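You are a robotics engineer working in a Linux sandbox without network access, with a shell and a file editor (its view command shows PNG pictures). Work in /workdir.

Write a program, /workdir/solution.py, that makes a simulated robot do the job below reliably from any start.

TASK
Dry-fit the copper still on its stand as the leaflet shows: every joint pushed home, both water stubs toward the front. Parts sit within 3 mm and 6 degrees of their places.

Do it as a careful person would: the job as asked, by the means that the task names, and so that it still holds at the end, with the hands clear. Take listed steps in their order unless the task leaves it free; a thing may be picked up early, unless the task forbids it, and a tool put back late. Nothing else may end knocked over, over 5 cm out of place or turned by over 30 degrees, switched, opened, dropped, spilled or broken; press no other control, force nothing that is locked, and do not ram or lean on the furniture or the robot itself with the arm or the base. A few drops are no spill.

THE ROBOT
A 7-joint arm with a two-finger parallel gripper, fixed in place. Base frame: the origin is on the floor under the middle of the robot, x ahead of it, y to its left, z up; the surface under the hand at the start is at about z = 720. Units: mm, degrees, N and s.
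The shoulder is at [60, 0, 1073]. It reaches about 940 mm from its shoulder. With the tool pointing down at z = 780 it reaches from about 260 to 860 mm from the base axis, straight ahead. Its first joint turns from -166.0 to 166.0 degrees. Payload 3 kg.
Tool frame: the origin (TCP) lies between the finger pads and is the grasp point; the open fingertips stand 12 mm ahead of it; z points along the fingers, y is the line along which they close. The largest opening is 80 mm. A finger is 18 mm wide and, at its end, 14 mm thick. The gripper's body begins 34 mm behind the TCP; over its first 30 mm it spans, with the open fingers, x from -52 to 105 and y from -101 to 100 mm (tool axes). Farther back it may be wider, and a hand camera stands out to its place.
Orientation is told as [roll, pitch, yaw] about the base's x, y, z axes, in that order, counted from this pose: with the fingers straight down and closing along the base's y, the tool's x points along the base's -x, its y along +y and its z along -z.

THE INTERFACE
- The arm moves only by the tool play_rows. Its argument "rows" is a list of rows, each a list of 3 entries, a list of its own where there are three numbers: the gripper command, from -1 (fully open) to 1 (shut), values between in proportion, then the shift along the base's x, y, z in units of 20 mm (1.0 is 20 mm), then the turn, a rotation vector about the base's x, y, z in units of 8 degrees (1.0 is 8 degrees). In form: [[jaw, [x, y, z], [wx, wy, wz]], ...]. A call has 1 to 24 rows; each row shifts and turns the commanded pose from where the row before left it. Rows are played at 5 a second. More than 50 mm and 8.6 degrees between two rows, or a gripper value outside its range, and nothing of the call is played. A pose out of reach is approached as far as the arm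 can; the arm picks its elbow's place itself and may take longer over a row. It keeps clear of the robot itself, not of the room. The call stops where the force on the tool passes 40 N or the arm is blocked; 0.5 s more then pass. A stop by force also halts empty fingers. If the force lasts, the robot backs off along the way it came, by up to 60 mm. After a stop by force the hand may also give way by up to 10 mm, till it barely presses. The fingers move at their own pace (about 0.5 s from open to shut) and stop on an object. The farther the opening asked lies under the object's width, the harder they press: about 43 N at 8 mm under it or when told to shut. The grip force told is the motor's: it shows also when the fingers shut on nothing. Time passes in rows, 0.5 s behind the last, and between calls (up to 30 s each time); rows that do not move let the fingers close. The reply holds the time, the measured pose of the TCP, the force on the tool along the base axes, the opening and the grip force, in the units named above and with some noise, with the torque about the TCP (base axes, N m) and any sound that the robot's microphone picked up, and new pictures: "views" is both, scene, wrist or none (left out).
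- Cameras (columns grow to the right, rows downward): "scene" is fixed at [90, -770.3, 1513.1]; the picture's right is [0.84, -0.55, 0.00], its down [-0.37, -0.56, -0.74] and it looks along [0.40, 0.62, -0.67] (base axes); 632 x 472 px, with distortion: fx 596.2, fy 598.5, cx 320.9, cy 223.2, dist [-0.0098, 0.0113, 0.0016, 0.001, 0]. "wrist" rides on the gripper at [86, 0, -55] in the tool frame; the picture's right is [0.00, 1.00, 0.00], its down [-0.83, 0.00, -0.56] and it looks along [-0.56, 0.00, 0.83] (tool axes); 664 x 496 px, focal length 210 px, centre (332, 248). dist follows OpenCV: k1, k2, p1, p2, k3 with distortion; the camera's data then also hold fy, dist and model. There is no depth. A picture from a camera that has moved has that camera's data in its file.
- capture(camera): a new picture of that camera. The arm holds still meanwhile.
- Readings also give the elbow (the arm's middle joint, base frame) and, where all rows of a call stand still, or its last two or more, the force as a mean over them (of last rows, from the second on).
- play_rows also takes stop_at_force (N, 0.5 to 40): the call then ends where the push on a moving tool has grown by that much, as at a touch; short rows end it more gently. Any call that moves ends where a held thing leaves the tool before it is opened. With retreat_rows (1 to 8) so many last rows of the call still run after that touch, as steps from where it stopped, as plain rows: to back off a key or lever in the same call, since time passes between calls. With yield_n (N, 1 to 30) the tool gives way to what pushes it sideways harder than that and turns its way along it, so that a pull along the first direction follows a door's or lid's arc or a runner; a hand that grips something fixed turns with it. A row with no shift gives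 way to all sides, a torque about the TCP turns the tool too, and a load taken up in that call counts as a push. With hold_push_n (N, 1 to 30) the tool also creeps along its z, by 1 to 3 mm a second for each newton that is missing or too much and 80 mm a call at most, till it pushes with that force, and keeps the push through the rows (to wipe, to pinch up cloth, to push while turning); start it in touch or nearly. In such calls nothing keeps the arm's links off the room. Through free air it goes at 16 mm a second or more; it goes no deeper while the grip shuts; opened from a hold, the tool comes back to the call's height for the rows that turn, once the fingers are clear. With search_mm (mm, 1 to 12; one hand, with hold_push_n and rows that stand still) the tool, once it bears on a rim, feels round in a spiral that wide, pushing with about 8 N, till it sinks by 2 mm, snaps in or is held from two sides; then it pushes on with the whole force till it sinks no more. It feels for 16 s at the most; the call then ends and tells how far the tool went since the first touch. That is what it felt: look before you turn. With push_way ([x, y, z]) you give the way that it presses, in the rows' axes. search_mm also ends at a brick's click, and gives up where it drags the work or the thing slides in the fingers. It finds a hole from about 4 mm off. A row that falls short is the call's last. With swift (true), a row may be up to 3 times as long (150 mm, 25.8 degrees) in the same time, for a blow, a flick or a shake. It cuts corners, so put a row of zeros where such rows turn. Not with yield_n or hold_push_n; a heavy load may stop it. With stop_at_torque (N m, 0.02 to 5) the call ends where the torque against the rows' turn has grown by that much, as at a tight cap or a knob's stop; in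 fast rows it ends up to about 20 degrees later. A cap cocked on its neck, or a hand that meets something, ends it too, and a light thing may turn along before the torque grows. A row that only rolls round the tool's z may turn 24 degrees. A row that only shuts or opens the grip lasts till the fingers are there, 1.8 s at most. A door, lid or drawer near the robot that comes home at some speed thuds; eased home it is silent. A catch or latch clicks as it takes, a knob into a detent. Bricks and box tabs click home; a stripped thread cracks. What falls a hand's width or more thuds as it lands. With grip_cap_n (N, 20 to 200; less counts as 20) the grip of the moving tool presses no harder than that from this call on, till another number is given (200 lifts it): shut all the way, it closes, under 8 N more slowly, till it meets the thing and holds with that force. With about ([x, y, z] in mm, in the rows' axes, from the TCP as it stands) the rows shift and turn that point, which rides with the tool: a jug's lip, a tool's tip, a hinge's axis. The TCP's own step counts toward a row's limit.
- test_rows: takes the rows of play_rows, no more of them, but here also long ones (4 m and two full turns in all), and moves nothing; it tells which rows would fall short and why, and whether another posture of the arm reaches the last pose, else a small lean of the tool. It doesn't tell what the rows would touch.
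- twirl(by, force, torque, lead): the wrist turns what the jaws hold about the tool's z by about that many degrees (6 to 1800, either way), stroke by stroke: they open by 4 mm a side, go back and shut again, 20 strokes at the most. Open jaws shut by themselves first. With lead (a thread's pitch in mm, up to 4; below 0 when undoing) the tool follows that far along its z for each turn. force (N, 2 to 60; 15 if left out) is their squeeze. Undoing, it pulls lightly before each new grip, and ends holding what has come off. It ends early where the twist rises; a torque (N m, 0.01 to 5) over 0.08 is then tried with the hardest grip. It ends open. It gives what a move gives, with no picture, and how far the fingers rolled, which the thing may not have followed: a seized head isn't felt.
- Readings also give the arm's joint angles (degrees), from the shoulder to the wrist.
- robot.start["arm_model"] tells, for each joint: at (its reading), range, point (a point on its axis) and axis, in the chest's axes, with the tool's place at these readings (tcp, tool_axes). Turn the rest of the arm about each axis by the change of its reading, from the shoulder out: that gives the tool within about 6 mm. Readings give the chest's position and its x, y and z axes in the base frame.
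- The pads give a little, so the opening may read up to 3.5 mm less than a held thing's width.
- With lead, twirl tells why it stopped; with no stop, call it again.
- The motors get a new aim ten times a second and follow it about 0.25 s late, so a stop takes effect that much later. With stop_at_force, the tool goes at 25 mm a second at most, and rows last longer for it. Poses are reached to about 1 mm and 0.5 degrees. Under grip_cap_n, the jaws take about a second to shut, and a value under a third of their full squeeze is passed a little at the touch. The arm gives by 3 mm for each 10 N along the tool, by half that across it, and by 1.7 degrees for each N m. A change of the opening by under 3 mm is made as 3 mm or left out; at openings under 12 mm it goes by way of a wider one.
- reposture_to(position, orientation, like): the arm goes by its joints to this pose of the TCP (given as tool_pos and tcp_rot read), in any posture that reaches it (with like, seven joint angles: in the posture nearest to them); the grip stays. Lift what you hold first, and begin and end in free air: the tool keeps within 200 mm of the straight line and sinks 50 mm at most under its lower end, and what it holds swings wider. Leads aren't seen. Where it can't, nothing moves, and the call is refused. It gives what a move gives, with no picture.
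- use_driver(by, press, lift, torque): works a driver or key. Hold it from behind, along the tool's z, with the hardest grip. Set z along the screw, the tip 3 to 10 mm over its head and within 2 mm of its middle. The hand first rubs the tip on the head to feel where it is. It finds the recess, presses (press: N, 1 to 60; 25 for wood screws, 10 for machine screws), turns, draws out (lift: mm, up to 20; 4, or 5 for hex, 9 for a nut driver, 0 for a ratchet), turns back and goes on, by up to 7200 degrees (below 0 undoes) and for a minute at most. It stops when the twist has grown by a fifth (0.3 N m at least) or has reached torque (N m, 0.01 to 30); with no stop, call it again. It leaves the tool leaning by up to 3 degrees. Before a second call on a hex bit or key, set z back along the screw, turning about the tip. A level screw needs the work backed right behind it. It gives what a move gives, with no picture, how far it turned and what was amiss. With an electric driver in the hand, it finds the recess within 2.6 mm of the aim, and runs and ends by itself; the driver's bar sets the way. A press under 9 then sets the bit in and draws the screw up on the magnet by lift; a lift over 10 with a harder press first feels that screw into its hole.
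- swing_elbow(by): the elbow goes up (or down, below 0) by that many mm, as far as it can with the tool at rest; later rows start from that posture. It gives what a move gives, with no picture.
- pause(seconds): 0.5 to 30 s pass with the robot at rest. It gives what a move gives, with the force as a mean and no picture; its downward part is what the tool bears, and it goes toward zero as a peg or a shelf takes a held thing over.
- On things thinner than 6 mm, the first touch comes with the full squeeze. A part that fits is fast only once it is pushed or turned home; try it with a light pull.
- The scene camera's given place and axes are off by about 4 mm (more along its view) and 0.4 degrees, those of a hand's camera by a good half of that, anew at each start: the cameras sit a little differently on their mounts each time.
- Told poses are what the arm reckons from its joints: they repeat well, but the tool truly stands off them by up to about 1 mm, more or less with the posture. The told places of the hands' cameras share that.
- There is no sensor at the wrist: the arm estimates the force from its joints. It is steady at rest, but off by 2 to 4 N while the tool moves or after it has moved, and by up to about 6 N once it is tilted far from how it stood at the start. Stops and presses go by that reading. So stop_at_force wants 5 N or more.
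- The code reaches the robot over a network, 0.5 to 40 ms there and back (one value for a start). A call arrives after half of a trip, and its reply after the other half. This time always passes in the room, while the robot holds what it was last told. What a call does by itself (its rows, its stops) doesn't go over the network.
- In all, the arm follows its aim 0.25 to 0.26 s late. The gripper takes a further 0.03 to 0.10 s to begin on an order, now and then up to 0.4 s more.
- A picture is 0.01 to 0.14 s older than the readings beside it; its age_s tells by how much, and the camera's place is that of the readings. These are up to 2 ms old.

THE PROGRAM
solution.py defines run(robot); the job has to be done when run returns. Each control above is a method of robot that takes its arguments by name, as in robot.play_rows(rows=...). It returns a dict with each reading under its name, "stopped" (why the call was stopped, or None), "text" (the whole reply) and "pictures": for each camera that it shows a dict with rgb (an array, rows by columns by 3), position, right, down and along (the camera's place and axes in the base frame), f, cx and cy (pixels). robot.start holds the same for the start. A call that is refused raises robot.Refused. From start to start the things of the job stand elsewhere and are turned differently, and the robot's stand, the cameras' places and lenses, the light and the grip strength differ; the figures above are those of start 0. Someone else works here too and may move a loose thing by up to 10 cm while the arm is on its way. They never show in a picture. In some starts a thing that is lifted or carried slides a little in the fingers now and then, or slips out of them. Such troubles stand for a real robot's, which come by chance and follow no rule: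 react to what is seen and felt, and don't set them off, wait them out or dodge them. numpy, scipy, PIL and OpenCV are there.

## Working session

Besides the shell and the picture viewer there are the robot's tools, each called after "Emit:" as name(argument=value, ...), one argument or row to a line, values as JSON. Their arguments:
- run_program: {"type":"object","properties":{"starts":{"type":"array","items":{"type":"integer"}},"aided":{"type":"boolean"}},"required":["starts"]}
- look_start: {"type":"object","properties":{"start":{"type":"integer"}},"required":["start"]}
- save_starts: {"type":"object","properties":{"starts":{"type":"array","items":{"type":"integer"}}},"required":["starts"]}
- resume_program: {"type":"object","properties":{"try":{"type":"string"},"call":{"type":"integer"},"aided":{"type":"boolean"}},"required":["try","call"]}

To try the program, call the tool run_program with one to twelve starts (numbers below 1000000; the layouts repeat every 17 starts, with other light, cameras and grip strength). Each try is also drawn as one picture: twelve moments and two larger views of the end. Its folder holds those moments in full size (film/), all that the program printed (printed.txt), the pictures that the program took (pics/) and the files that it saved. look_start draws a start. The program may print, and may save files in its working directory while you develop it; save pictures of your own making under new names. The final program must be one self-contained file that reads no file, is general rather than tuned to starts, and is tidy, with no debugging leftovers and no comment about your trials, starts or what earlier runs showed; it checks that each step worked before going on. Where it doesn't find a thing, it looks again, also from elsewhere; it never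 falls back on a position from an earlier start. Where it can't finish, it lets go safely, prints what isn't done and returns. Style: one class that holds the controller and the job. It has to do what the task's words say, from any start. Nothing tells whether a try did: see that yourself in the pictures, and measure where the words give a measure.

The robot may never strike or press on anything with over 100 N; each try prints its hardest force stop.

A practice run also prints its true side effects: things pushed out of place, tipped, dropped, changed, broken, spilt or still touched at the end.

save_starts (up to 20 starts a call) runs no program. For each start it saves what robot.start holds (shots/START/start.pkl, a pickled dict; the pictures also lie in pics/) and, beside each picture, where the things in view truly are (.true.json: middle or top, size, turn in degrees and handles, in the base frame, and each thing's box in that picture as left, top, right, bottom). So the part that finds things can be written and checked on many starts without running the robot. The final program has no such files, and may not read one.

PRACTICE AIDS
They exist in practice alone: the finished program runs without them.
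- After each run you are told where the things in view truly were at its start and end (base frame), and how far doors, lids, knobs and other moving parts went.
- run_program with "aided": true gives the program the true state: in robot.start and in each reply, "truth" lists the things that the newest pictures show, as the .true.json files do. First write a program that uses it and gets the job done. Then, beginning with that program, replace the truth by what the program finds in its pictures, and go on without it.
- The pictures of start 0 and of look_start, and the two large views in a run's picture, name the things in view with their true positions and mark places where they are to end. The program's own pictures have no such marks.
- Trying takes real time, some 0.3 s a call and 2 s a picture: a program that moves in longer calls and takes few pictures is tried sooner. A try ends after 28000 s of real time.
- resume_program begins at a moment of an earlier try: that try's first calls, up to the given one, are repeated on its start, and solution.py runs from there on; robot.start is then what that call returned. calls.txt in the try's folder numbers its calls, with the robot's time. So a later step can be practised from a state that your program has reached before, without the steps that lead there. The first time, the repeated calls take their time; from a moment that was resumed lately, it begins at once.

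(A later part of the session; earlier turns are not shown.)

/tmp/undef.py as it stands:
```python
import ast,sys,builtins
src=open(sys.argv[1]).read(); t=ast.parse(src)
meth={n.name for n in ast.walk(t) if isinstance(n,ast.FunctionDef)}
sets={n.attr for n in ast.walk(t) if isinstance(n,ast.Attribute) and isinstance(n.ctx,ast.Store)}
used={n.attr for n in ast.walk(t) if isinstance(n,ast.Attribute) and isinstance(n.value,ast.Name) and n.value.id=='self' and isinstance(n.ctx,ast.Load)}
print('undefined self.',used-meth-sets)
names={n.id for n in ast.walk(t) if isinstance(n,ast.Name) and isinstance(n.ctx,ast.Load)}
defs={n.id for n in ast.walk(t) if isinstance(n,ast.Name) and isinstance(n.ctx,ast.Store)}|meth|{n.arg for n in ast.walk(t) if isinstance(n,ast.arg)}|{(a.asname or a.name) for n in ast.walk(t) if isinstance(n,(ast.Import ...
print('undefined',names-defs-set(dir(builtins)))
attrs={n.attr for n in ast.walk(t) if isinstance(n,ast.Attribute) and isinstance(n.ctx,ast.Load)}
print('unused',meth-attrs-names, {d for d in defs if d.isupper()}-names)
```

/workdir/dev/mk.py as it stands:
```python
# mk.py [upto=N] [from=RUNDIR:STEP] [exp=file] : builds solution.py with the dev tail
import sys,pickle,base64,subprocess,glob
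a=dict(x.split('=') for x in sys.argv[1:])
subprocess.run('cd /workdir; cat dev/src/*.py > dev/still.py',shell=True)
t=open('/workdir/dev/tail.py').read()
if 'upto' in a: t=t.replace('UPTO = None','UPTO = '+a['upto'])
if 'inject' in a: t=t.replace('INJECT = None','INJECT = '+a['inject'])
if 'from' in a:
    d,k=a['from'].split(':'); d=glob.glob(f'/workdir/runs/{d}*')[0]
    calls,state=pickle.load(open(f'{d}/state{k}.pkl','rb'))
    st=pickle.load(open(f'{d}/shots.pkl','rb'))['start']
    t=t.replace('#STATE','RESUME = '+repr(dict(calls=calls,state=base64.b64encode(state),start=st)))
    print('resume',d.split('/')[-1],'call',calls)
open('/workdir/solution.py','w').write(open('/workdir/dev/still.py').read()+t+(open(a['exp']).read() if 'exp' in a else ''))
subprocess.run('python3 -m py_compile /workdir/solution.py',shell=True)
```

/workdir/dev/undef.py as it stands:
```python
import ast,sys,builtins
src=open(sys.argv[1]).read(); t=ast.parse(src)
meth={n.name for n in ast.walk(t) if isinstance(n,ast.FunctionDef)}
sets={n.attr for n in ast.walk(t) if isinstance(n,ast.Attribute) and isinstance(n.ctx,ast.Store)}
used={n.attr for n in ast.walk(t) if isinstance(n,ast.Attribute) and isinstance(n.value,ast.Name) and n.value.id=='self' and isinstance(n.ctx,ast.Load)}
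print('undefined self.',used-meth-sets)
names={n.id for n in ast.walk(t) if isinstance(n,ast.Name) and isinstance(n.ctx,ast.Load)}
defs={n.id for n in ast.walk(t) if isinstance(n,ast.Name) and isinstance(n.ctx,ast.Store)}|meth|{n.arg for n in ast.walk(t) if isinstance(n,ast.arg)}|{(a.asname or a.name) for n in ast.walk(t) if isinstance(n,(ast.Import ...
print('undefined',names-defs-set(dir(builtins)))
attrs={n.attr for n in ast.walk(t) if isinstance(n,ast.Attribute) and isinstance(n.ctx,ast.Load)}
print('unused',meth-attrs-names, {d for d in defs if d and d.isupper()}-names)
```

```bash
cd /workdir; cat dev/src/10_arm.py dev/src/40_plan.py
```

```text
    # ---------------------------------------------------------------- the arm's model

    def link_frames(self, joints):
        """The frames of the seven links and of the tool, for an array of postures."""
        joints = np.atleast_2d(joints)
        frame, frames = shift(self.shoulder), []
        for reading, (a, d, alpha, sign, offset) in zip(joints.T, LINKS):
            theta, alpha = np.radians(sign * reading + offset), np.radians(alpha)
            c, s, ca, sa = np.cos(theta), np.sin(theta), np.cos(alpha), np.sin(alpha)
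            step = np.zeros((len(joints), 4, 4))
            step[:, :3, 0] = np.stack([c, s * ca, s * sa], 1)
            step[:, :3, 1] = np.stack([-s, c * ca, c * sa], 1)
            step[:, :, 2:] = ((0, a), (-sa, -sa * d), (ca, ca * d), (0, 1))
            frame = frame @ step
            frames.append(frame)
        return np.stack(frames + [frame @ FLANGE], 1)

    def tool_at(self, joints):
        return self.link_frames(joints)[0, 7]

    def in_reach(self, pose):
        return norm(apply(pose, -FLANGE[:3, 3]) - self.shoulder) < 800

    def solve(self, joints, pose, rounds=6, relax=0.0):
        """Leads postures to a tool pose by least joint motion; tells which of them arrive."""
        joints = np.array(joints, float, ndmin=2)
        signs = np.array([link[3] for link in LINKS])[:, None]
        half_range = np.ptp(JOINT_RANGE, axis=1) / 2
        for left in range(rounds, -1, -1):
            frames = self.link_frames(joints)
            tool, axes = frames[:, 7], frames[:, :7, :3, 2] * signs
            spin = Rotation.from_matrix(pose[:3, :3] @ tool[:, :3, :3].transpose(0, 2, 1)).as_rotvec()
            error = np.c_[(pose[:3, 3] - tool[:, :3, 3]) / 300, spin]
            if not left or (not relax and abs(error).max() < 3e-4):
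                break
            levers = (tool[:, None, :3, 3] - frames[:, :7, :3, 3]) / 300
            jacobian = np.concatenate([np.cross(axes, levers), axes], 2)
            inverse = jacobian @ inv(jacobian.transpose(0, 2, 1) @ jacobian + 1e-3 * np.eye(6))
            step = np.degrees(inverse @ error[..., None])
            if relax and left > 3:
                off = (joints - JOINT_RANGE.mean(1)) / half_range
                wish = (relax * ((EASY_POSTURE - joints) * (0.3, 1, 1, 0, 0.3, 0.3, 0) - 150 * off ** 7))[..., None]
                step += wish - inverse @ (jacobian.transpose(0, 2, 1) @ wish)
            joints += step[..., 0] / np.maximum(1, abs(step).max(1) / 25)
            if relax:
                joints = np.clip(joints, *JOINT_RANGE.T)
        inside = ((joints >= JOINT_RANGE[:, 0] - 3) & (joints <= JOINT_RANGE[:, 1] + 3)).all(1)
        return joints, inside & (norm(error, axis=1) < 4e-3)

    def postures(self, pose):
        """Different postures that reach a pose, the handiest first."""
        way = bearing(pose[:3, 3] - 200 * pose[:3, 2] - self.shoulder)
        seeds = [(way + swing, 10, -swing, 115, roll, 65, wrist)
                 for swing, roll, wrist in product((-45, 45), (-70, 0, 70), (-140, -45, 50))]
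        eased, ok = self.solve(seeds + [self.joints], pose, 22, relax=0.2)
        found = list(eased[ok])
        found += list(np.compress(*self.solve(self.joints, pose, 12)[::-1], axis=0))
        if found:
            swung = [best + (swing, 0, -swing, 0, 0, 0, 0) for best in found[:1] for swing in (-50, 50)]
            found += list(np.compress(*self.solve(swung, pose, 10)[::-1], axis=0))
        different = []
        for joints in sorted(found, key=self.awkwardness):
            if all(abs(joints - other).max() > 15 for other in different):
                different.append(joints)
        return different[:5]

    def awkwardness(self, joints):
        off = (joints - JOINT_RANGE.mean(1)) / np.ptp(JOINT_RANGE, axis=1) * 2
        return (off ** 6).sum() + (joints[2] / 90) ** 2 + abs(joints - self.joints).max() / 150

    def follow(self, joints, poses):
        """The postures that the arm passes along these poses, or None where it cannot."""
        passed = []
        for pose in poses:
            (joints,), (ok,) = self.solve(joints, pose)
            if not ok:
                return None
            passed.append(joints)
        return np.array(passed)

    @staticmethod
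    def line(*corners, spacing=20):
        """Poses along straight lines through the corners."""
        poses = [corners[0]]
        for a, b in zip(corners, corners[1:]):
            step, spin = difference(a, b)
            count = int(max(norm(step), 3 * norm(spin)) / spacing) + 1
            poses += [between(a, b, (i + 1) / count) for i in range(count)]
        return poses

    # ---------------------------------------------------------------- room to move in

    def obstacles(self, without=()):
        """Points on all that stands on the table, and on the robot's own foot and mast."""
        clouds = [FOOT_AND_MAST + self.shoulder, self.clutter]
        clouds += [] if self.kit is None else [apply(self.kit, FITTINGS)]
        clouds += [apply(part.pose, SHAPES[part.kind].points) for part in self.parts
                   if part is not self.held and not any(part is other for other in without)]
        return cKDTree(np.vstack(clouds))

    def headroom(self, points):
        """How far points are from the table, the board, the stand's plate and the wall behind."""
        if not self.parts:
            return points[..., 2] - 1020
        local = apply(inv(self.kit), points)
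        slabs = self.box_distance(local.reshape(-1, 3), STAND.boxes).reshape(local.shape[:-1])
        return np.minimum.reduce([slabs, local[..., 2] - TABLE_LEVEL, WALL_AT - local[..., 1]])

    @staticmethod
    def box_distance(points, boxes):
        outside = np.maximum(boxes[:, 0] - points[:, None], points[:, None] - boxes[:, 1])
        return (norm(np.maximum(outside, 0), axis=2) + np.minimum(outside.max(2), 0)).min(1)

    @staticmethod
    def finger_boxes(opening, shut_to=None):
        """The fingers at an opening, or the space that they sweep as they shut."""
        left = FINGER_BOXES + np.outer((opening if shut_to is None else shut_to, opening), Y / 2)
        return np.concatenate([left, np.sort(left * (1, -1, 1), axis=1)])

    def gap(self, pose, boxes, cloud, floor=True):
        """The least distance from boxes that ride on the tool to the obstacles (35 at most)."""
        points = apply(inv(pose), cloud.data)
        for axis, (low, high) in enumerate(zip(boxes.min((0, 1)), boxes.max((0, 1)))):
            points = points[(points[:, axis] > low - 35) & (points[:, axis] < high + 35)]
        least = self.box_distance(points, boxes).min(initial=35)
        if floor:
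            corners = np.where(BOX_CORNERS[:, None], boxes[:, 1], boxes[:, 0])
            least = min(least, self.headroom(apply(pose, corners)).min())
        return least

    def arm_balls(self, postures):
        """The centres of the balls that stand for the arm's links, for each posture."""
        frames = self.link_frames(postures)[:, ARM_BALLS[:, 0].astype(int)]
        return (frames[..., :3, :3] @ ARM_BALLS[:, 1:4, None])[..., 0] + frames[..., :3, 3]

    def apart(self, a, b):
        """How far the arm's links in two postures are from each other."""
        return norm(np.subtract(*self.arm_balls([a, b])), axis=1).max()

    def arm_gap(self, postures, cloud):
        """The least distance from the arm's links to the obstacles, or from folding up, for each posture."""
        centres, postures = self.arm_balls(postures), np.atleast_2d(postures)
        distance = np.minimum(cloud.query(centres, distance_upper_bound=130)[0], self.headroom(centres))
        return np.minimum((distance - ARM_BALLS[:, 4]).min(1), 3 * (FOLDED + postures[:, 1] - postures[:, 3]))

    def all_gap(self, joints, cloud):
        """The least distance from the arm, the hand and what it holds to the obstacles."""
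        pose = self.tool_at(joints)
        least = min(self.arm_gap(joints, cloud)[0], self.gap(pose, HAND_BOXES, cloud),
                    self.gap(pose, self.finger_boxes(self.reading["width"]), cloud))
        if self.held:
            points = apply(pose @ self.held.in_hand, SHAPES[self.held.kind].points[::3])
            least = min(least, cloud.query(points, distance_upper_bound=60)[0].min(), self.headroom(points).min())
        return least

    def is_free(self, poses, margin, cloud):
        """Whether the arm can follow straight lines through these poses, clear of everything."""
        passed = self.follow(self.joints, self.line(self.tool, *poses, spacing=15))
        if passed is None:
            return False
        margin = min(margin, self.all_gap(passed[0], cloud) - 1)
        return all(self.all_gap(joints, cloud) >= margin for joints in passed[::-1])

    @staticmethod
    def leg(a, b):
        """Postures along the joints' straight line from one posture to another."""
        return np.linspace(a, b, int(abs(b - a).max() / 1.5) + 2)[1:]

    def detours(self, start, goal):
        """Lists of postures to pass on the way: raised over both ends, set aside, or with the arm drawn in."""
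        top = max(self.tool_at(joints)[2, 3] for joints in (start, goal))
        tucked = np.array([0, -25, 0, 105, 0, 100, 0.0]) + (start + goal) / 2 * (1, 0, 0, 0, 0, 0, 1)
        asides = [(0, 0), (35, 0), (70, 0), (150, 0), *product([120], range(72, 360, 72))]

        def raised(joints, up, aside, way):
            pose = self.tool_at(joints)
            way += bearing(self.shoulder - pose[:3, 3])
            pose = shift(Z * (top + up - pose[2, 3]) + apply(turn(Z, way), aside * X)) @ pose
            (joints,), (ok,) = self.solve(joints, pose, 12)
            return joints if ok else self.solve(joints, pose, 16, relax=0.1)[0][0]

        detours = []
        for up in (0, 50, 110, 180, 260, 340):
            first, last = ([raised(joints, up, *aside) for aside in asides] for joints in (start, goal))
            detours += [*product(first, last), *[(a, tucked, b) for a, b in zip(first[:4], last)]]
        return detours

    def toll(self, stops):
        """What a way costs: its length and, with a part in the hand, its height and its nearness to the edge."""
        places = self.link_frames(np.linspace(stops[:-1], stops[1:], 7, axis=1).reshape(-1, 7))[:, 7, :3, 3]
        toll = norm(np.diff(places, axis=0), axis=1).sum() + 2 * abs(np.diff(stops, axis=0)).max(1).sum()
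        if self.held:
            toll += places[:, 2].max() + 6 * max(0, -FRONT_ROW - apply(inv(self.kit), places)[:, 1].min())
        return toll

    def route(self, goal, cloud):
        """Legs that lead from the present posture to the goal, well clear of everything."""
        start = self.joints
        ends = [(self.tool_at(joints)[:3, 3], self.all_gap(joints, cloud)) for joints in (start, goal)]

        @cache
        def is_clear(a, b, margin):
            leg = self.leg(np.array(a), np.array(b))
            for joints in np.vstack([leg[4::8], leg[::2]]):
                place = self.tool_at(joints)[:3, 3]
                if self.all_gap(joints, cloud) < min(margin, *[gap - 2 + 0.1 * norm(place - end) for end, gap in ends]):
                    return False
            return True

        def options():
            if not self.held:
                yield (start, goal), 30
            ways = [(start, *detour, goal) for detour in [(), *self.detours(start, goal)]]
            priced = product([(self.toll(np.array(stops)), stops) for stops in ways], ((30, 0), (14, 500), (7, 5000)))
            for (_, stops), (margin, _) in sorted(priced, key=lambda option: option[0][0] + option[1][1]):
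                yield stops, margin

        for stops, margin in options():
            pairs = [(a, b) for a, b in zip(stops, stops[1:]) if abs(b - a).max() > 0.2]
            if all(is_clear(tuple(a), tuple(b), margin) for a, b in pairs[:1] + pairs[:0:-1]):
                return [self.leg(a, b) for a, b in pairs]
        raise Setback("no clear way for the arm")

    # ---------------------------------------------------------------- motion

    @staticmethod
    def pose_of(position, angles):
        pose = shift(position)
        pose[:3, :3] = Rotation.from_euler("xyz", angles, degrees=True).as_matrix()
        return pose @ FINGERS_DOWN

    @staticmethod
    def told(pose):
        """A tool pose as the robot keeps it: position and angles in tenths."""
        with catch_warnings():
            simplefilter("ignore")
            angles = Rotation.from_matrix((pose @ FINGERS_DOWN)[:3, :3]).as_euler("xyz", degrees=True)
        return pose[:3, 3].round(1).tolist(), angles.round(1).tolist()

    @property
    def tool(self):
        return self.pose_of(self.reading["tool_pos"], self.reading["tcp_rot"])

    @property
    def joints(self):
        return np.array(self.reading["joint angles"], float)

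    def play(self, poses, rest=0, **options):
        """Moves through the poses, one a row. Tells whether the move ran to its end."""
        poses = list(poses)
        poses += [poses[-1] if poses else self.aim] * rest
        for first in range(0, len(poses), 24):
            batch = [self.pose_of(*self.told(pose)) for pose in [self.aim] + poses[first:first + 24]]
            steps = [difference(a, b) for a, b in zip(batch, batch[1:])]
            rows = [[1 - self.opening / 40, (step / 20).tolist(), (spin / 8).tolist()] for step, spin in steps]
            self.reading = self.robot.play_rows(rows=rows, **options)
            self.aim = batch[-1]
            if self.reading["stopped"]:
                self.aim = self.aim_after_stop(batch)
            if self.held and not self.is_holding():
                raise Setback(f"the {self.held.kind} slipped out of the fingers")
            if self.reading["stopped"]:
                return False
        return True

    def is_holding(self):
        return self.reading["width"] > self.held.width / 2

    def aim_after_stop(self, batch):
        """The commanded pose after a stop: on the rows' line after a touch, else where the tool is."""
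        if "row's line" not in self.reading["stopped"]:
            return self.tool
        poses = self.line(*batch, spacing=0.1)
        return min(poses, key=lambda pose: norm(pose[:3, 3] - self.reading["tool_pos"]))

    def paced(self, poses, pace):
        """Rows along a chain of poses: at most `pace` mm each, with a gentle start and end."""
        poses = [self.aim] + list(poses)
        steps = [difference(a, b) for a, b in zip(poses, poses[1:])]
        clock = np.cumsum([0] + [max(norm(step) / pace, norm(spin) / 7.5, 1e-6) for step, spin in steps])
        count = int(clock[-1] + (2 if pace > 12 and clock[-1] > 0.4 else 1))
        share = np.minimum(1, np.minimum(np.arange(1, count + 1), np.arange(count, 0, -1)) / (2 if pace > 12 else 1))
        marks = np.interp(np.cumsum(share) / share.sum() * clock[-1], clock, range(len(poses)))
        index = np.minimum(marks.astype(int), len(poses) - 2)
        return [between(poses[i], poses[i + 1], mark - i) for i, mark in zip(index, marks)]

    def glide(self, *poses, pace=25, rest=0):
        """Moves along straight lines through free air."""
        if not self.play(self.paced(poses, pace), rest):
            raise Setback(self.reading["stopped"])

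    def settle(self, pose, within=0.6):
        """Moves to a pose in free air and takes out what the arm stays off it."""
        self.glide(pose, pace=15, rest=1)
        for _ in range(3):
            step, spin = difference(self.tool, pose)
            if norm(step) < within and norm(spin) < within:
                break
            self.play([moved(self.aim, step, spin)], rest=1)
            if norm(step) > 1.3 or norm(spin) > 0.7:
                self.aim = pose

    def travel(self, goal):
        """Takes the arm to a posture; plans anew whenever the elbow has gone its own way."""
        cloud = self.obstacles()
        if not any(all(self.trace(leg, cloud) for leg in self.route(goal, cloud)) for _ in range(5)):
            raise Setback("the arm does not take the planned posture")
        if norm(difference(self.tool, self.aim)[0]) > 3:
            self.play([], rest=3)
            pose, self.aim = self.aim, self.tool
            self.glide(pose, rest=1)

    def trace(self, leg, cloud):
        """Leads the arm along a leg, by rows where its elbow will follow; tells whether it kept to the leg."""
        while len(leg):
            poses = self.link_frames(leg)[:, 7]
            joints, count = self.joints, 0
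            for wanted, pose in zip(leg, poses):
                (joints,), (ok,) = self.solve(joints, pose)
                if not ok or self.apart(joints, wanted) > 22:
                    break
                count += 1
            if count == len(leg) or count >= 20:
                count = count if count == len(leg) else count - 5
                self.glide(*poses[:count], pace=32 if self.held else 45)
                how = "glide"  #D
            else:
                count = min(len(leg), 24)
                least = min(6, *[self.all_gap(joints, cloud) - 2 for joints in (self.joints, leg[count - 1])])
                if any(self.all_gap(joints, cloud) < least for joints in self.leg(self.joints, leg[count - 1])[::2]):
                    self.say("CHORD blocked")  #D
                    return False
                self.reposture(leg[count - 1], poses[:count])
                how = "reposture"  #D
            if self.apart(self.joints, leg[count - 1]) > 45:
                self.say("STRAYED", how, leg[count - 1].round(), self.joints.round())  #D
                return False
            leg = leg[count:]
        return True

    def reposture(self, joints, poses):
        """A short stretch by the joints, where the elbow has to go another way than it would."""
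        position, angles = self.told(poses[-1])
        try:
            self.reading = self.robot.reposture_to(position=position, orientation=angles, like=joints.tolist())
        except self.robot.Refused:
            self.glide(*poses)
            return
        self.aim = poses[-1]
        if self.reading["stopped"]:
            self.aim = self.tool
            raise Setback(self.reading["stopped"])

    def set_fingers(self, opening):
        self.opening = float(np.clip(opening, 0, 80))
        self.play([], rest=1)

    # ---------------------------------------------------------------- planning grasps

    @staticmethod
    def rolled_up(pose):
        """A round part's pose, turned about its axis so that its x axis points as far up as it can."""
        return pose @ turn(Z, bearing(pose[2])) if abs(pose[2, 2]) < 0.7 else pose

    @staticmethod
    def spins(kind, pose):
        """The turns about a part's axis at which a hold is tried."""
        start = round(bearing(pose[2])) if abs(pose[2, 2]) < 0.7 else 0
        return (0, 180) if kind == "swan neck" else range(start, start + 360, 15)

    @staticmethod
    def holds(kind, axes, makeshift=False):
        """The ways to hold a part whose axis has to point these ways in turn, with the least they cost."""
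        places = enumerate(HOLDS[kind] + MAKESHIFT_HOLDS.get(kind, []) * makeshift)
        for (rank, (place, width)), roll, pitch, side in product(places, ROLLS.get(kind, [0]), TILTS, (-1, 1)):
            pose = place @ turn(X, roll) @ turn(Y, side * pitch)
            tilt = angle(pose[:3, 2], Z)
            leans = np.array([abs(angle(axis, Z) - tilt) for axis in axes])
            repeated = side > 0 and pitch % 180 == 0
            if repeated or (kind == "boiler" and pitch) or leans.max() >= (101 if kind in ROLLS else 95):
                continue
            shorts = SHORTS.get(kind, (0, 4, 8)) if 27 < tilt < 153 else [0]
            for short, (slack, risk) in product(shorts, ((22, 0), (8, 5))):
                cost = 0.15 * rank + (rank >= len(HOLDS[kind])) + short / 10 + risk
                yield Record(cost=cost, least=cost + ((leans / 80) ** 2).sum(), width=width,
                             opening=min(80, width + slack), pose=pose @ FINGERS_DOWN @ shift(-short * Z))

    def crowding(self, poses, opening, cloud):
        """A cost for how close the hand comes to things at these poses; infinite where it would touch."""
        hand = fingers = 35
        for pose in poses:
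            hand = min(hand, self.gap(pose, HAND_BOXES, cloud))
            fingers = min(fingers, self.gap(pose, self.finger_boxes(opening), cloud)) if hand > 5 else 0
            if fingers < 0.5:
                return np.inf
        return 4 * max(0, 1 - hand / 22) ** 2 + 2 * max(0, 1 - fingers / 6) ** 2 + 4 * (fingers < 1.5)

    def way(self, corners, hold, cloud):
        """A way of the hand through three poses, with the fingers shut at the second, and a first guess of its cost."""
        tool = corners[1]
        cost = self.crowding([tool], hold.opening, cloud) if tool[2, 2] < 0.2 else np.inf
        if np.isfinite(cost):
            sweep = self.gap(tool, self.finger_boxes(hold.opening, hold.width), cloud)
            cost += max(0, 1 - sweep / 3) ** 2 + 3 * (sweep < 1) if sweep > 0 else np.inf
        handicap = (angle(tool[:3, 2], -Z) / 80) ** 2 + sum(norm(difference(tool, other)) < 25 for other in self.tried)
        return Record(cost=cost + handicap, handicap=handicap, corners=corners, opening=hold.opening, joints=None)

    def work_out(self, way, cloud):
        """Finds the best posture from which the arm follows a way, and the way's whole cost."""
        if way.joints is not None or not np.isfinite(way.cost):
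            return
        path = self.line(*way.corners, spacing=25)
        crowding = max(way.cost, way.handicap + self.crowding(path, way.opening, cloud))
        way.cost = np.inf
        if np.isfinite(crowding) and all(map(self.in_reach, path)):
            for joints in self.postures(path[0]):
                passed = self.follow(joints, path)
                room = 0 if passed is None else self.arm_gap(passed, cloud).min()
                if room > 3:
                    cost = crowding + 0.4 * max(map(self.awkwardness, passed))
                    cost += 3 * max(0, 1 - room / 40) ** 2 + 4 * (room < 10)
                    if cost < way.cost:
                        way.cost, way.joints = cost, joints

    def clears_part(self, kind, grip, hold):
        """Whether the hand can come in and shut on the part with its pads alone touching it."""
        own = PART_CLOUDS[kind]
        return (self.gap(grip, HAND_BOXES, own, False) > 4
                and self.gap(grip, self.finger_boxes(hold.width + 2), own, False) > 0
                and self.gap(grip @ shift(-20 * Z), self.finger_boxes(hold.opening), own, False) > 3)

    def ways_to_pick(self, kind, pose, hold, spins, cloud):
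        ways = {}
        for spin in spins:
            grip = turn(Z, spin) @ hold.pose
            tool = pose @ grip
            way = self.way([tool @ shift(-HOVER * Z), tool, shift(LIFTS.get(kind, 35) * Z) @ tool], hold, cloud)
            if np.isfinite(way.cost) and self.clears_part(kind, grip, hold):
                ways[spin] = way
        return ways

    def ways_to_place(self, seat, hold, spins, cloud):
        tools = {spin: seat.pose @ turn(Z, spin) @ hold.pose for spin in spins}
        stand_off = shift(seat.out * (seat.gates[0] + 15))
        ways = {spin: self.way([stand_off @ tool, tool, tool @ shift(-HOVER * Z)], hold, cloud)
                for spin, tool in tools.items()}
        return {spin: way for spin, way in ways.items() if np.isfinite(way.cost)}

    def best_pair(self, picks, places, surcharge, limit, cloud):
        """The cheapest pair of a way to pick and a way to place that costs less than the limit."""
        def cost(a, b):
            return picks[a].cost + places[b].cost + surcharge(b - a)

        best = None
        for least, a, b in sorted((cost(a, b), a, b) for a, b in product(picks, places)):
            if least + 0.8 >= limit:
                break
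            for way in picks[a], places[b]:
                if cost(a, b) < limit:
                    self.work_out(way, cloud)
            if cost(a, b) < limit:
                best, limit = Record(cost=cost(a, b), pick=picks[a], place=places[b], spin=b - a), cost(a, b)
        return best

    def plan(self, part, seats, makeshift=False):
        """The cheapest way to take a part from where it is to one of some seats, or None."""
        cloud, best, limit = self.obstacles(without=[part]), None, 30 if makeshift else 14
        poses, axis = [part.pose], seats[0].pose[:3, 2]
        if part.kind in REVERSIBLE:
            poses.append(part.pose @ shift(SHAPES[part.kind].points[:, 2].max() * Z) @ UPSIDE_DOWN)
            poses = [self.rolled_up(pose) for pose in poses if pose[2, 2] > -0.7]
        trials = [(hold, pose) for pose in poses for hold in self.holds(part.kind, (pose[:3, 2], axis), makeshift)]

        def surcharge(spin):
            return seats[0].keyed * (spin != 0) * (1.5 + abs(wrap(spin)) / 60)

        for hold, pose in sorted(trials, key=lambda trial: trial[0].least):
            if hold.least + 0.8 > limit:
                break
            spins = self.spins(part.kind, pose)
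            picks = self.ways_to_pick(part.kind, pose, hold, spins, cloud)
            for seat in seats if picks else ():
                places = self.ways_to_place(seat, hold, spins, cloud)
                if pair := self.best_pair(picks, places, surcharge, limit - hold.cost, cloud):
                    best, limit = pair, pair.cost + hold.cost
                    best.cost, best.hold, best.pose, best.seat = limit, hold, pose, seat
                    break
        return best

    def plan_nudge(self, part, goal):
        """The cheapest way to grip a part where it is and turn or shift it a little, to the goal."""
        cloud, best, limit = self.obstacles(without=[part]), None, 12.0
        motion = goal @ inv(part.pose)
        for hold in sorted(self.holds(part.kind, [part.pose[:3, 2]]), key=lambda hold: hold.least):
            if hold.least + 0.4 > limit:
                break
            for way in self.ways_to_pick(part.kind, part.pose, hold, self.spins(part.kind, part.pose), cloud).values():
                hover, tool, _ = way.corners
                way.corners = [hover, tool, motion @ tool, motion @ hover]
                if way.cost + hold.cost + 0.4 < limit:
                    self.work_out(way, cloud)
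                    if way.cost + hold.cost < limit:
                        limit = way.cost + hold.cost
                        best = Record(cost=limit, hold=hold, pose=part.pose, pick=way)
        return best

    def plan_shove(self, part):
        """A way for the shut fingers to push a part out of a tight spot, or None."""
        cloud, whole, points = self.obstacles(without=[part]), self.obstacles(), self.surface(part)
        middle, shut, ways = points.mean(0), Record(width=0, opening=0), []
        for heading in range(0, 360, 20):
            frame = shift((*middle[:2], points[:, 2].min() + 15)) @ turn(Z, heading)
            ahead, local = frame[:3, 0], apply(inv(frame), points)
            swept = points + np.arange(10, SHOVE + 1, 10)[:, None, None] * ahead
            end = apply(inv(self.kit), middle + SHOVE * ahead)
            if cloud.query(swept)[0].min() < 2 or self.headroom(swept).min() < -3 or not -190 < end[1] < 200:
                continue
            back = local[abs(local[:, 1]) < 15, 0].min(initial=0)
            for yaw, lean, far in product(range(0, 360, 30), (0, 25, 50, 70), (14, 24)):
                tool = frame @ shift((back - far) * X) @ turn(Z, yaw) @ turn(Y, lean) @ FINGERS_DOWN
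                way = self.way([tool @ shift(-HOVER * Z), tool, shift((SHOVE + far - 10) * ahead) @ tool], shut, whole)
                way.handicap += 6 - min(cloud.query(middle + SHOVE * ahead + 60 * Z)[0], 150) / 25
                way.cost += way.handicap
                ways.append(way)
        for way in sorted(ways, key=lambda way: way.cost):
            self.work_out(way, cloud)
            if np.isfinite(way.cost):
                return way
        return None

    def free_seats(self, part, rest, above=0):
        """Places on the board where a part can be set down in a given way, the roomiest first."""
        cloud, points, seats = self.obstacles(without=[part]), SHAPES[part.kind].points[::5], []
        turned = apply(rest, SHAPES[part.kind].points)
        rest = shift(-np.r_[turned.mean(0)[:2], turned[:, 2].min()]) @ rest
        yaws = range(0, 360, 45) if part.kind in KEYED or abs(rest[2, 2]) < 0.7 else [0]
        variety = np.random.default_rng(sum(self.tries.values()))
        for x, y, yaw in product(range(-375, 376, 50), range(-160, 101, 40), yaws):
            pose = shift((x, y, above)) @ turn(Z, yaw) @ rest
            if not self.support(apply(pose, points)).any():
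                room = cloud.query(apply(self.kit @ pose, points), distance_upper_bound=80)[0].min(initial=80)
                distance = norm(apply(self.kit, (x, y, 0))[:2] - self.shoulder[:2])
                seat = Record(pose=self.kit @ pose, out=Z, gates=(25,), keyed=False)
                seats += [(abs(distance - 480) / 5 - room + variety.uniform(0, 15), seat)] * bool(room > 15)
        return [seat for _, seat in sorted(seats, key=lambda entry: entry[0])]
```

```bash
sleep 100; cat /tmp/bash_jobs.1000/fea014daa238/rc; cat /tmp/bash_jobs.1000/fea014daa238/std* | cut -c1-140
```

```text
cat: /tmp/bash_jobs.1000/fea014daa238/rc: No such file or directory
```

```bash
cat /tmp/bash_jobs.1000/fea014daa238/std* | cut -c1-140; cd /workdir; python3 dev/mk.py; python3 dev/undef.py solution.py; cp -r dev/src dev/src_027
```

```text
('019_start103 124', 1) reducer 1.21 -> 1.25 E 3 3 [-178.   95.   23.] false 0.66 0.83
('019_start103 124', 2) column 1.26 -> 1.25 E 25 25 [-116.   56.   30.] false 0.67 0.79
('019_start116 13', 0) tee 1.46 -> 1.66 E 3 3 [232. 114.  30.] false 1.32 0.96
('019_start118 13', 0) stub 1.53 -> 1.53 E 3 3 [ 241. -100.   16.] false 1.04 0.74
('020_start121 98', 0) pipe 1.47 -> 1.76 E 1 1 [ 85. 185.  -5.] false 0.66 0.61
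('020_start122 143', 0) swan neck 0.83 -> 0.82 E 789 1030 [-164.  231.   24.] false nan nan
('020_start122 158', 0) swan neck 0.84 -> 0.99 E 786 1017 [-158.  230.   11.] false nan nan
('020_start122 81', 0) tee 1.88 -> 1.7 E 2 2 [217. -11.  29.] false 0.96 0.83
('020_start124 97', 0) jacket 1.42 -> 1.5 E 0 0 [268. 337.  -1.] false 0.61 0.61
('020_start126 163', 0) swan neck 0.85 -> 0.78 E 901 999 [-164.  240.   10.] false nan nan
('020_start126 199', 0) swan neck 0.84 -> 0.8 E 902 997 [-165.  224.   20.] false nan nan
('020_start128 173', 0) swan neck 1.44 -> 1.69 E 1 1 [-105. -204.    1.] false 0.88 0.75
('020_start128 69', 0) swan neck 1.57 -> 1.81 E 1 2 [-110. -255.   -2.] false 0.73 0.66
('020_start130 119', 0) tee 2.05 -> 1.87 E 1 1 [215. -16.  29.] false 1.01 0.94
('020_start131 13', 0) column 1.54 -> 1.54 E 3 3 [183.  94.  41.] false 0.63 0.51
('020_start131 204', 0) swan neck 1.47 -> 1.69 E 1 1 [  27. -189.   12.] false 0.83 0.81
('020_start132 187', 0) swan neck 1.37 -> 1.37 E 1 1 [ -5. -93.  12.] false 0.8 0.76
('020_start132 199', 0) swan neck 1.41 -> 1.42 E 7 7 [ -6. -92.   6.] false 0.76 0.7
('020_start132 76', 0) column 1.04 -> 1.05 E 6 8 [173. 151.  10.] false nan nan
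('021_start133 13', 1) tee 1.34 -> 1.49 E 1 1 [232. 114.  30.] false 1.14 0.83
('025_start141 171', 0) swan neck 1.35 -> 1.35 E 3 3 [ 13. -60.  16.] false 0.76 0.79
('025_start141 202', 0) swan neck 1.47 -> 1.48 E 4 4 [-337.  -69.   12.] false 0.8 0.74
('025_start142 124', 0) tee 1.41 -> 1.67 E 1 1 [333. 179.   0.] false 1.01 0.87
('025_start148 13', 0) swan neck 1.48 -> 1.67 E 2 2 [  27. -190.   14.] false 0.69 0.71
('025_start148 13', 1) column 1.32 -> 1.32 E 1 1 [183.  94.  41.] false 0.57 0.53
('026_start153 125', 0) tee 1.57 -> 1.76 E nan nan [427. 135.   0.] false 1.07 1.04
('026_start155 13', 0) tee 1.51 -> 1.76 E nan nan [448. -19.  18.] false 1.09 0.9
('026_start160 43', 0) cone 1.47 -> 1.53 E nan nan [-152.  148.   26.] false 0.62 0.63
('026_start162 114', 0) tee 1.13 -> 1.3 E 229 11 [434.  42.   5.] false nan 0.83
('026_start162 129', 0) tee 1.08 -> 1.49 E 679 1 [443.  47.   2.] false nan 1.01
cap 12 true mean [1.99 1.99] false max [0.97 1.01]
reducer 8 true mean [1.83 1.83] false max [0.96 0.95]
column 13 true mean [1.7  1.72] false max [0.86 0.83]
pipe 7 true mean [1.94 1.9 ] false max [1. 1.]
collar 9 true mean [1.89 1.89] false max [0.86 0.88]
jacket 10 true mean [1.8  1.81] false max [0.83 0.83]
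stub 17 true mean [1.84 1.84] false max [1.54 1.52]
tee 26 true mean [1.64 1.71] false max [1.32 1.13]
boiler 5 true mean [1.84 1.84] false max [0.48 0.48]
swan neck 20 true mean [1.45 1.51] false max [0.98 1.  ]
cone 7 true mean [1.77 1.8 ] false max [0.62 0.71]
undefined self. {'shots'}
undefined {'experiment'}
unused {'run', '__getattr__', '__init__'} set()
```

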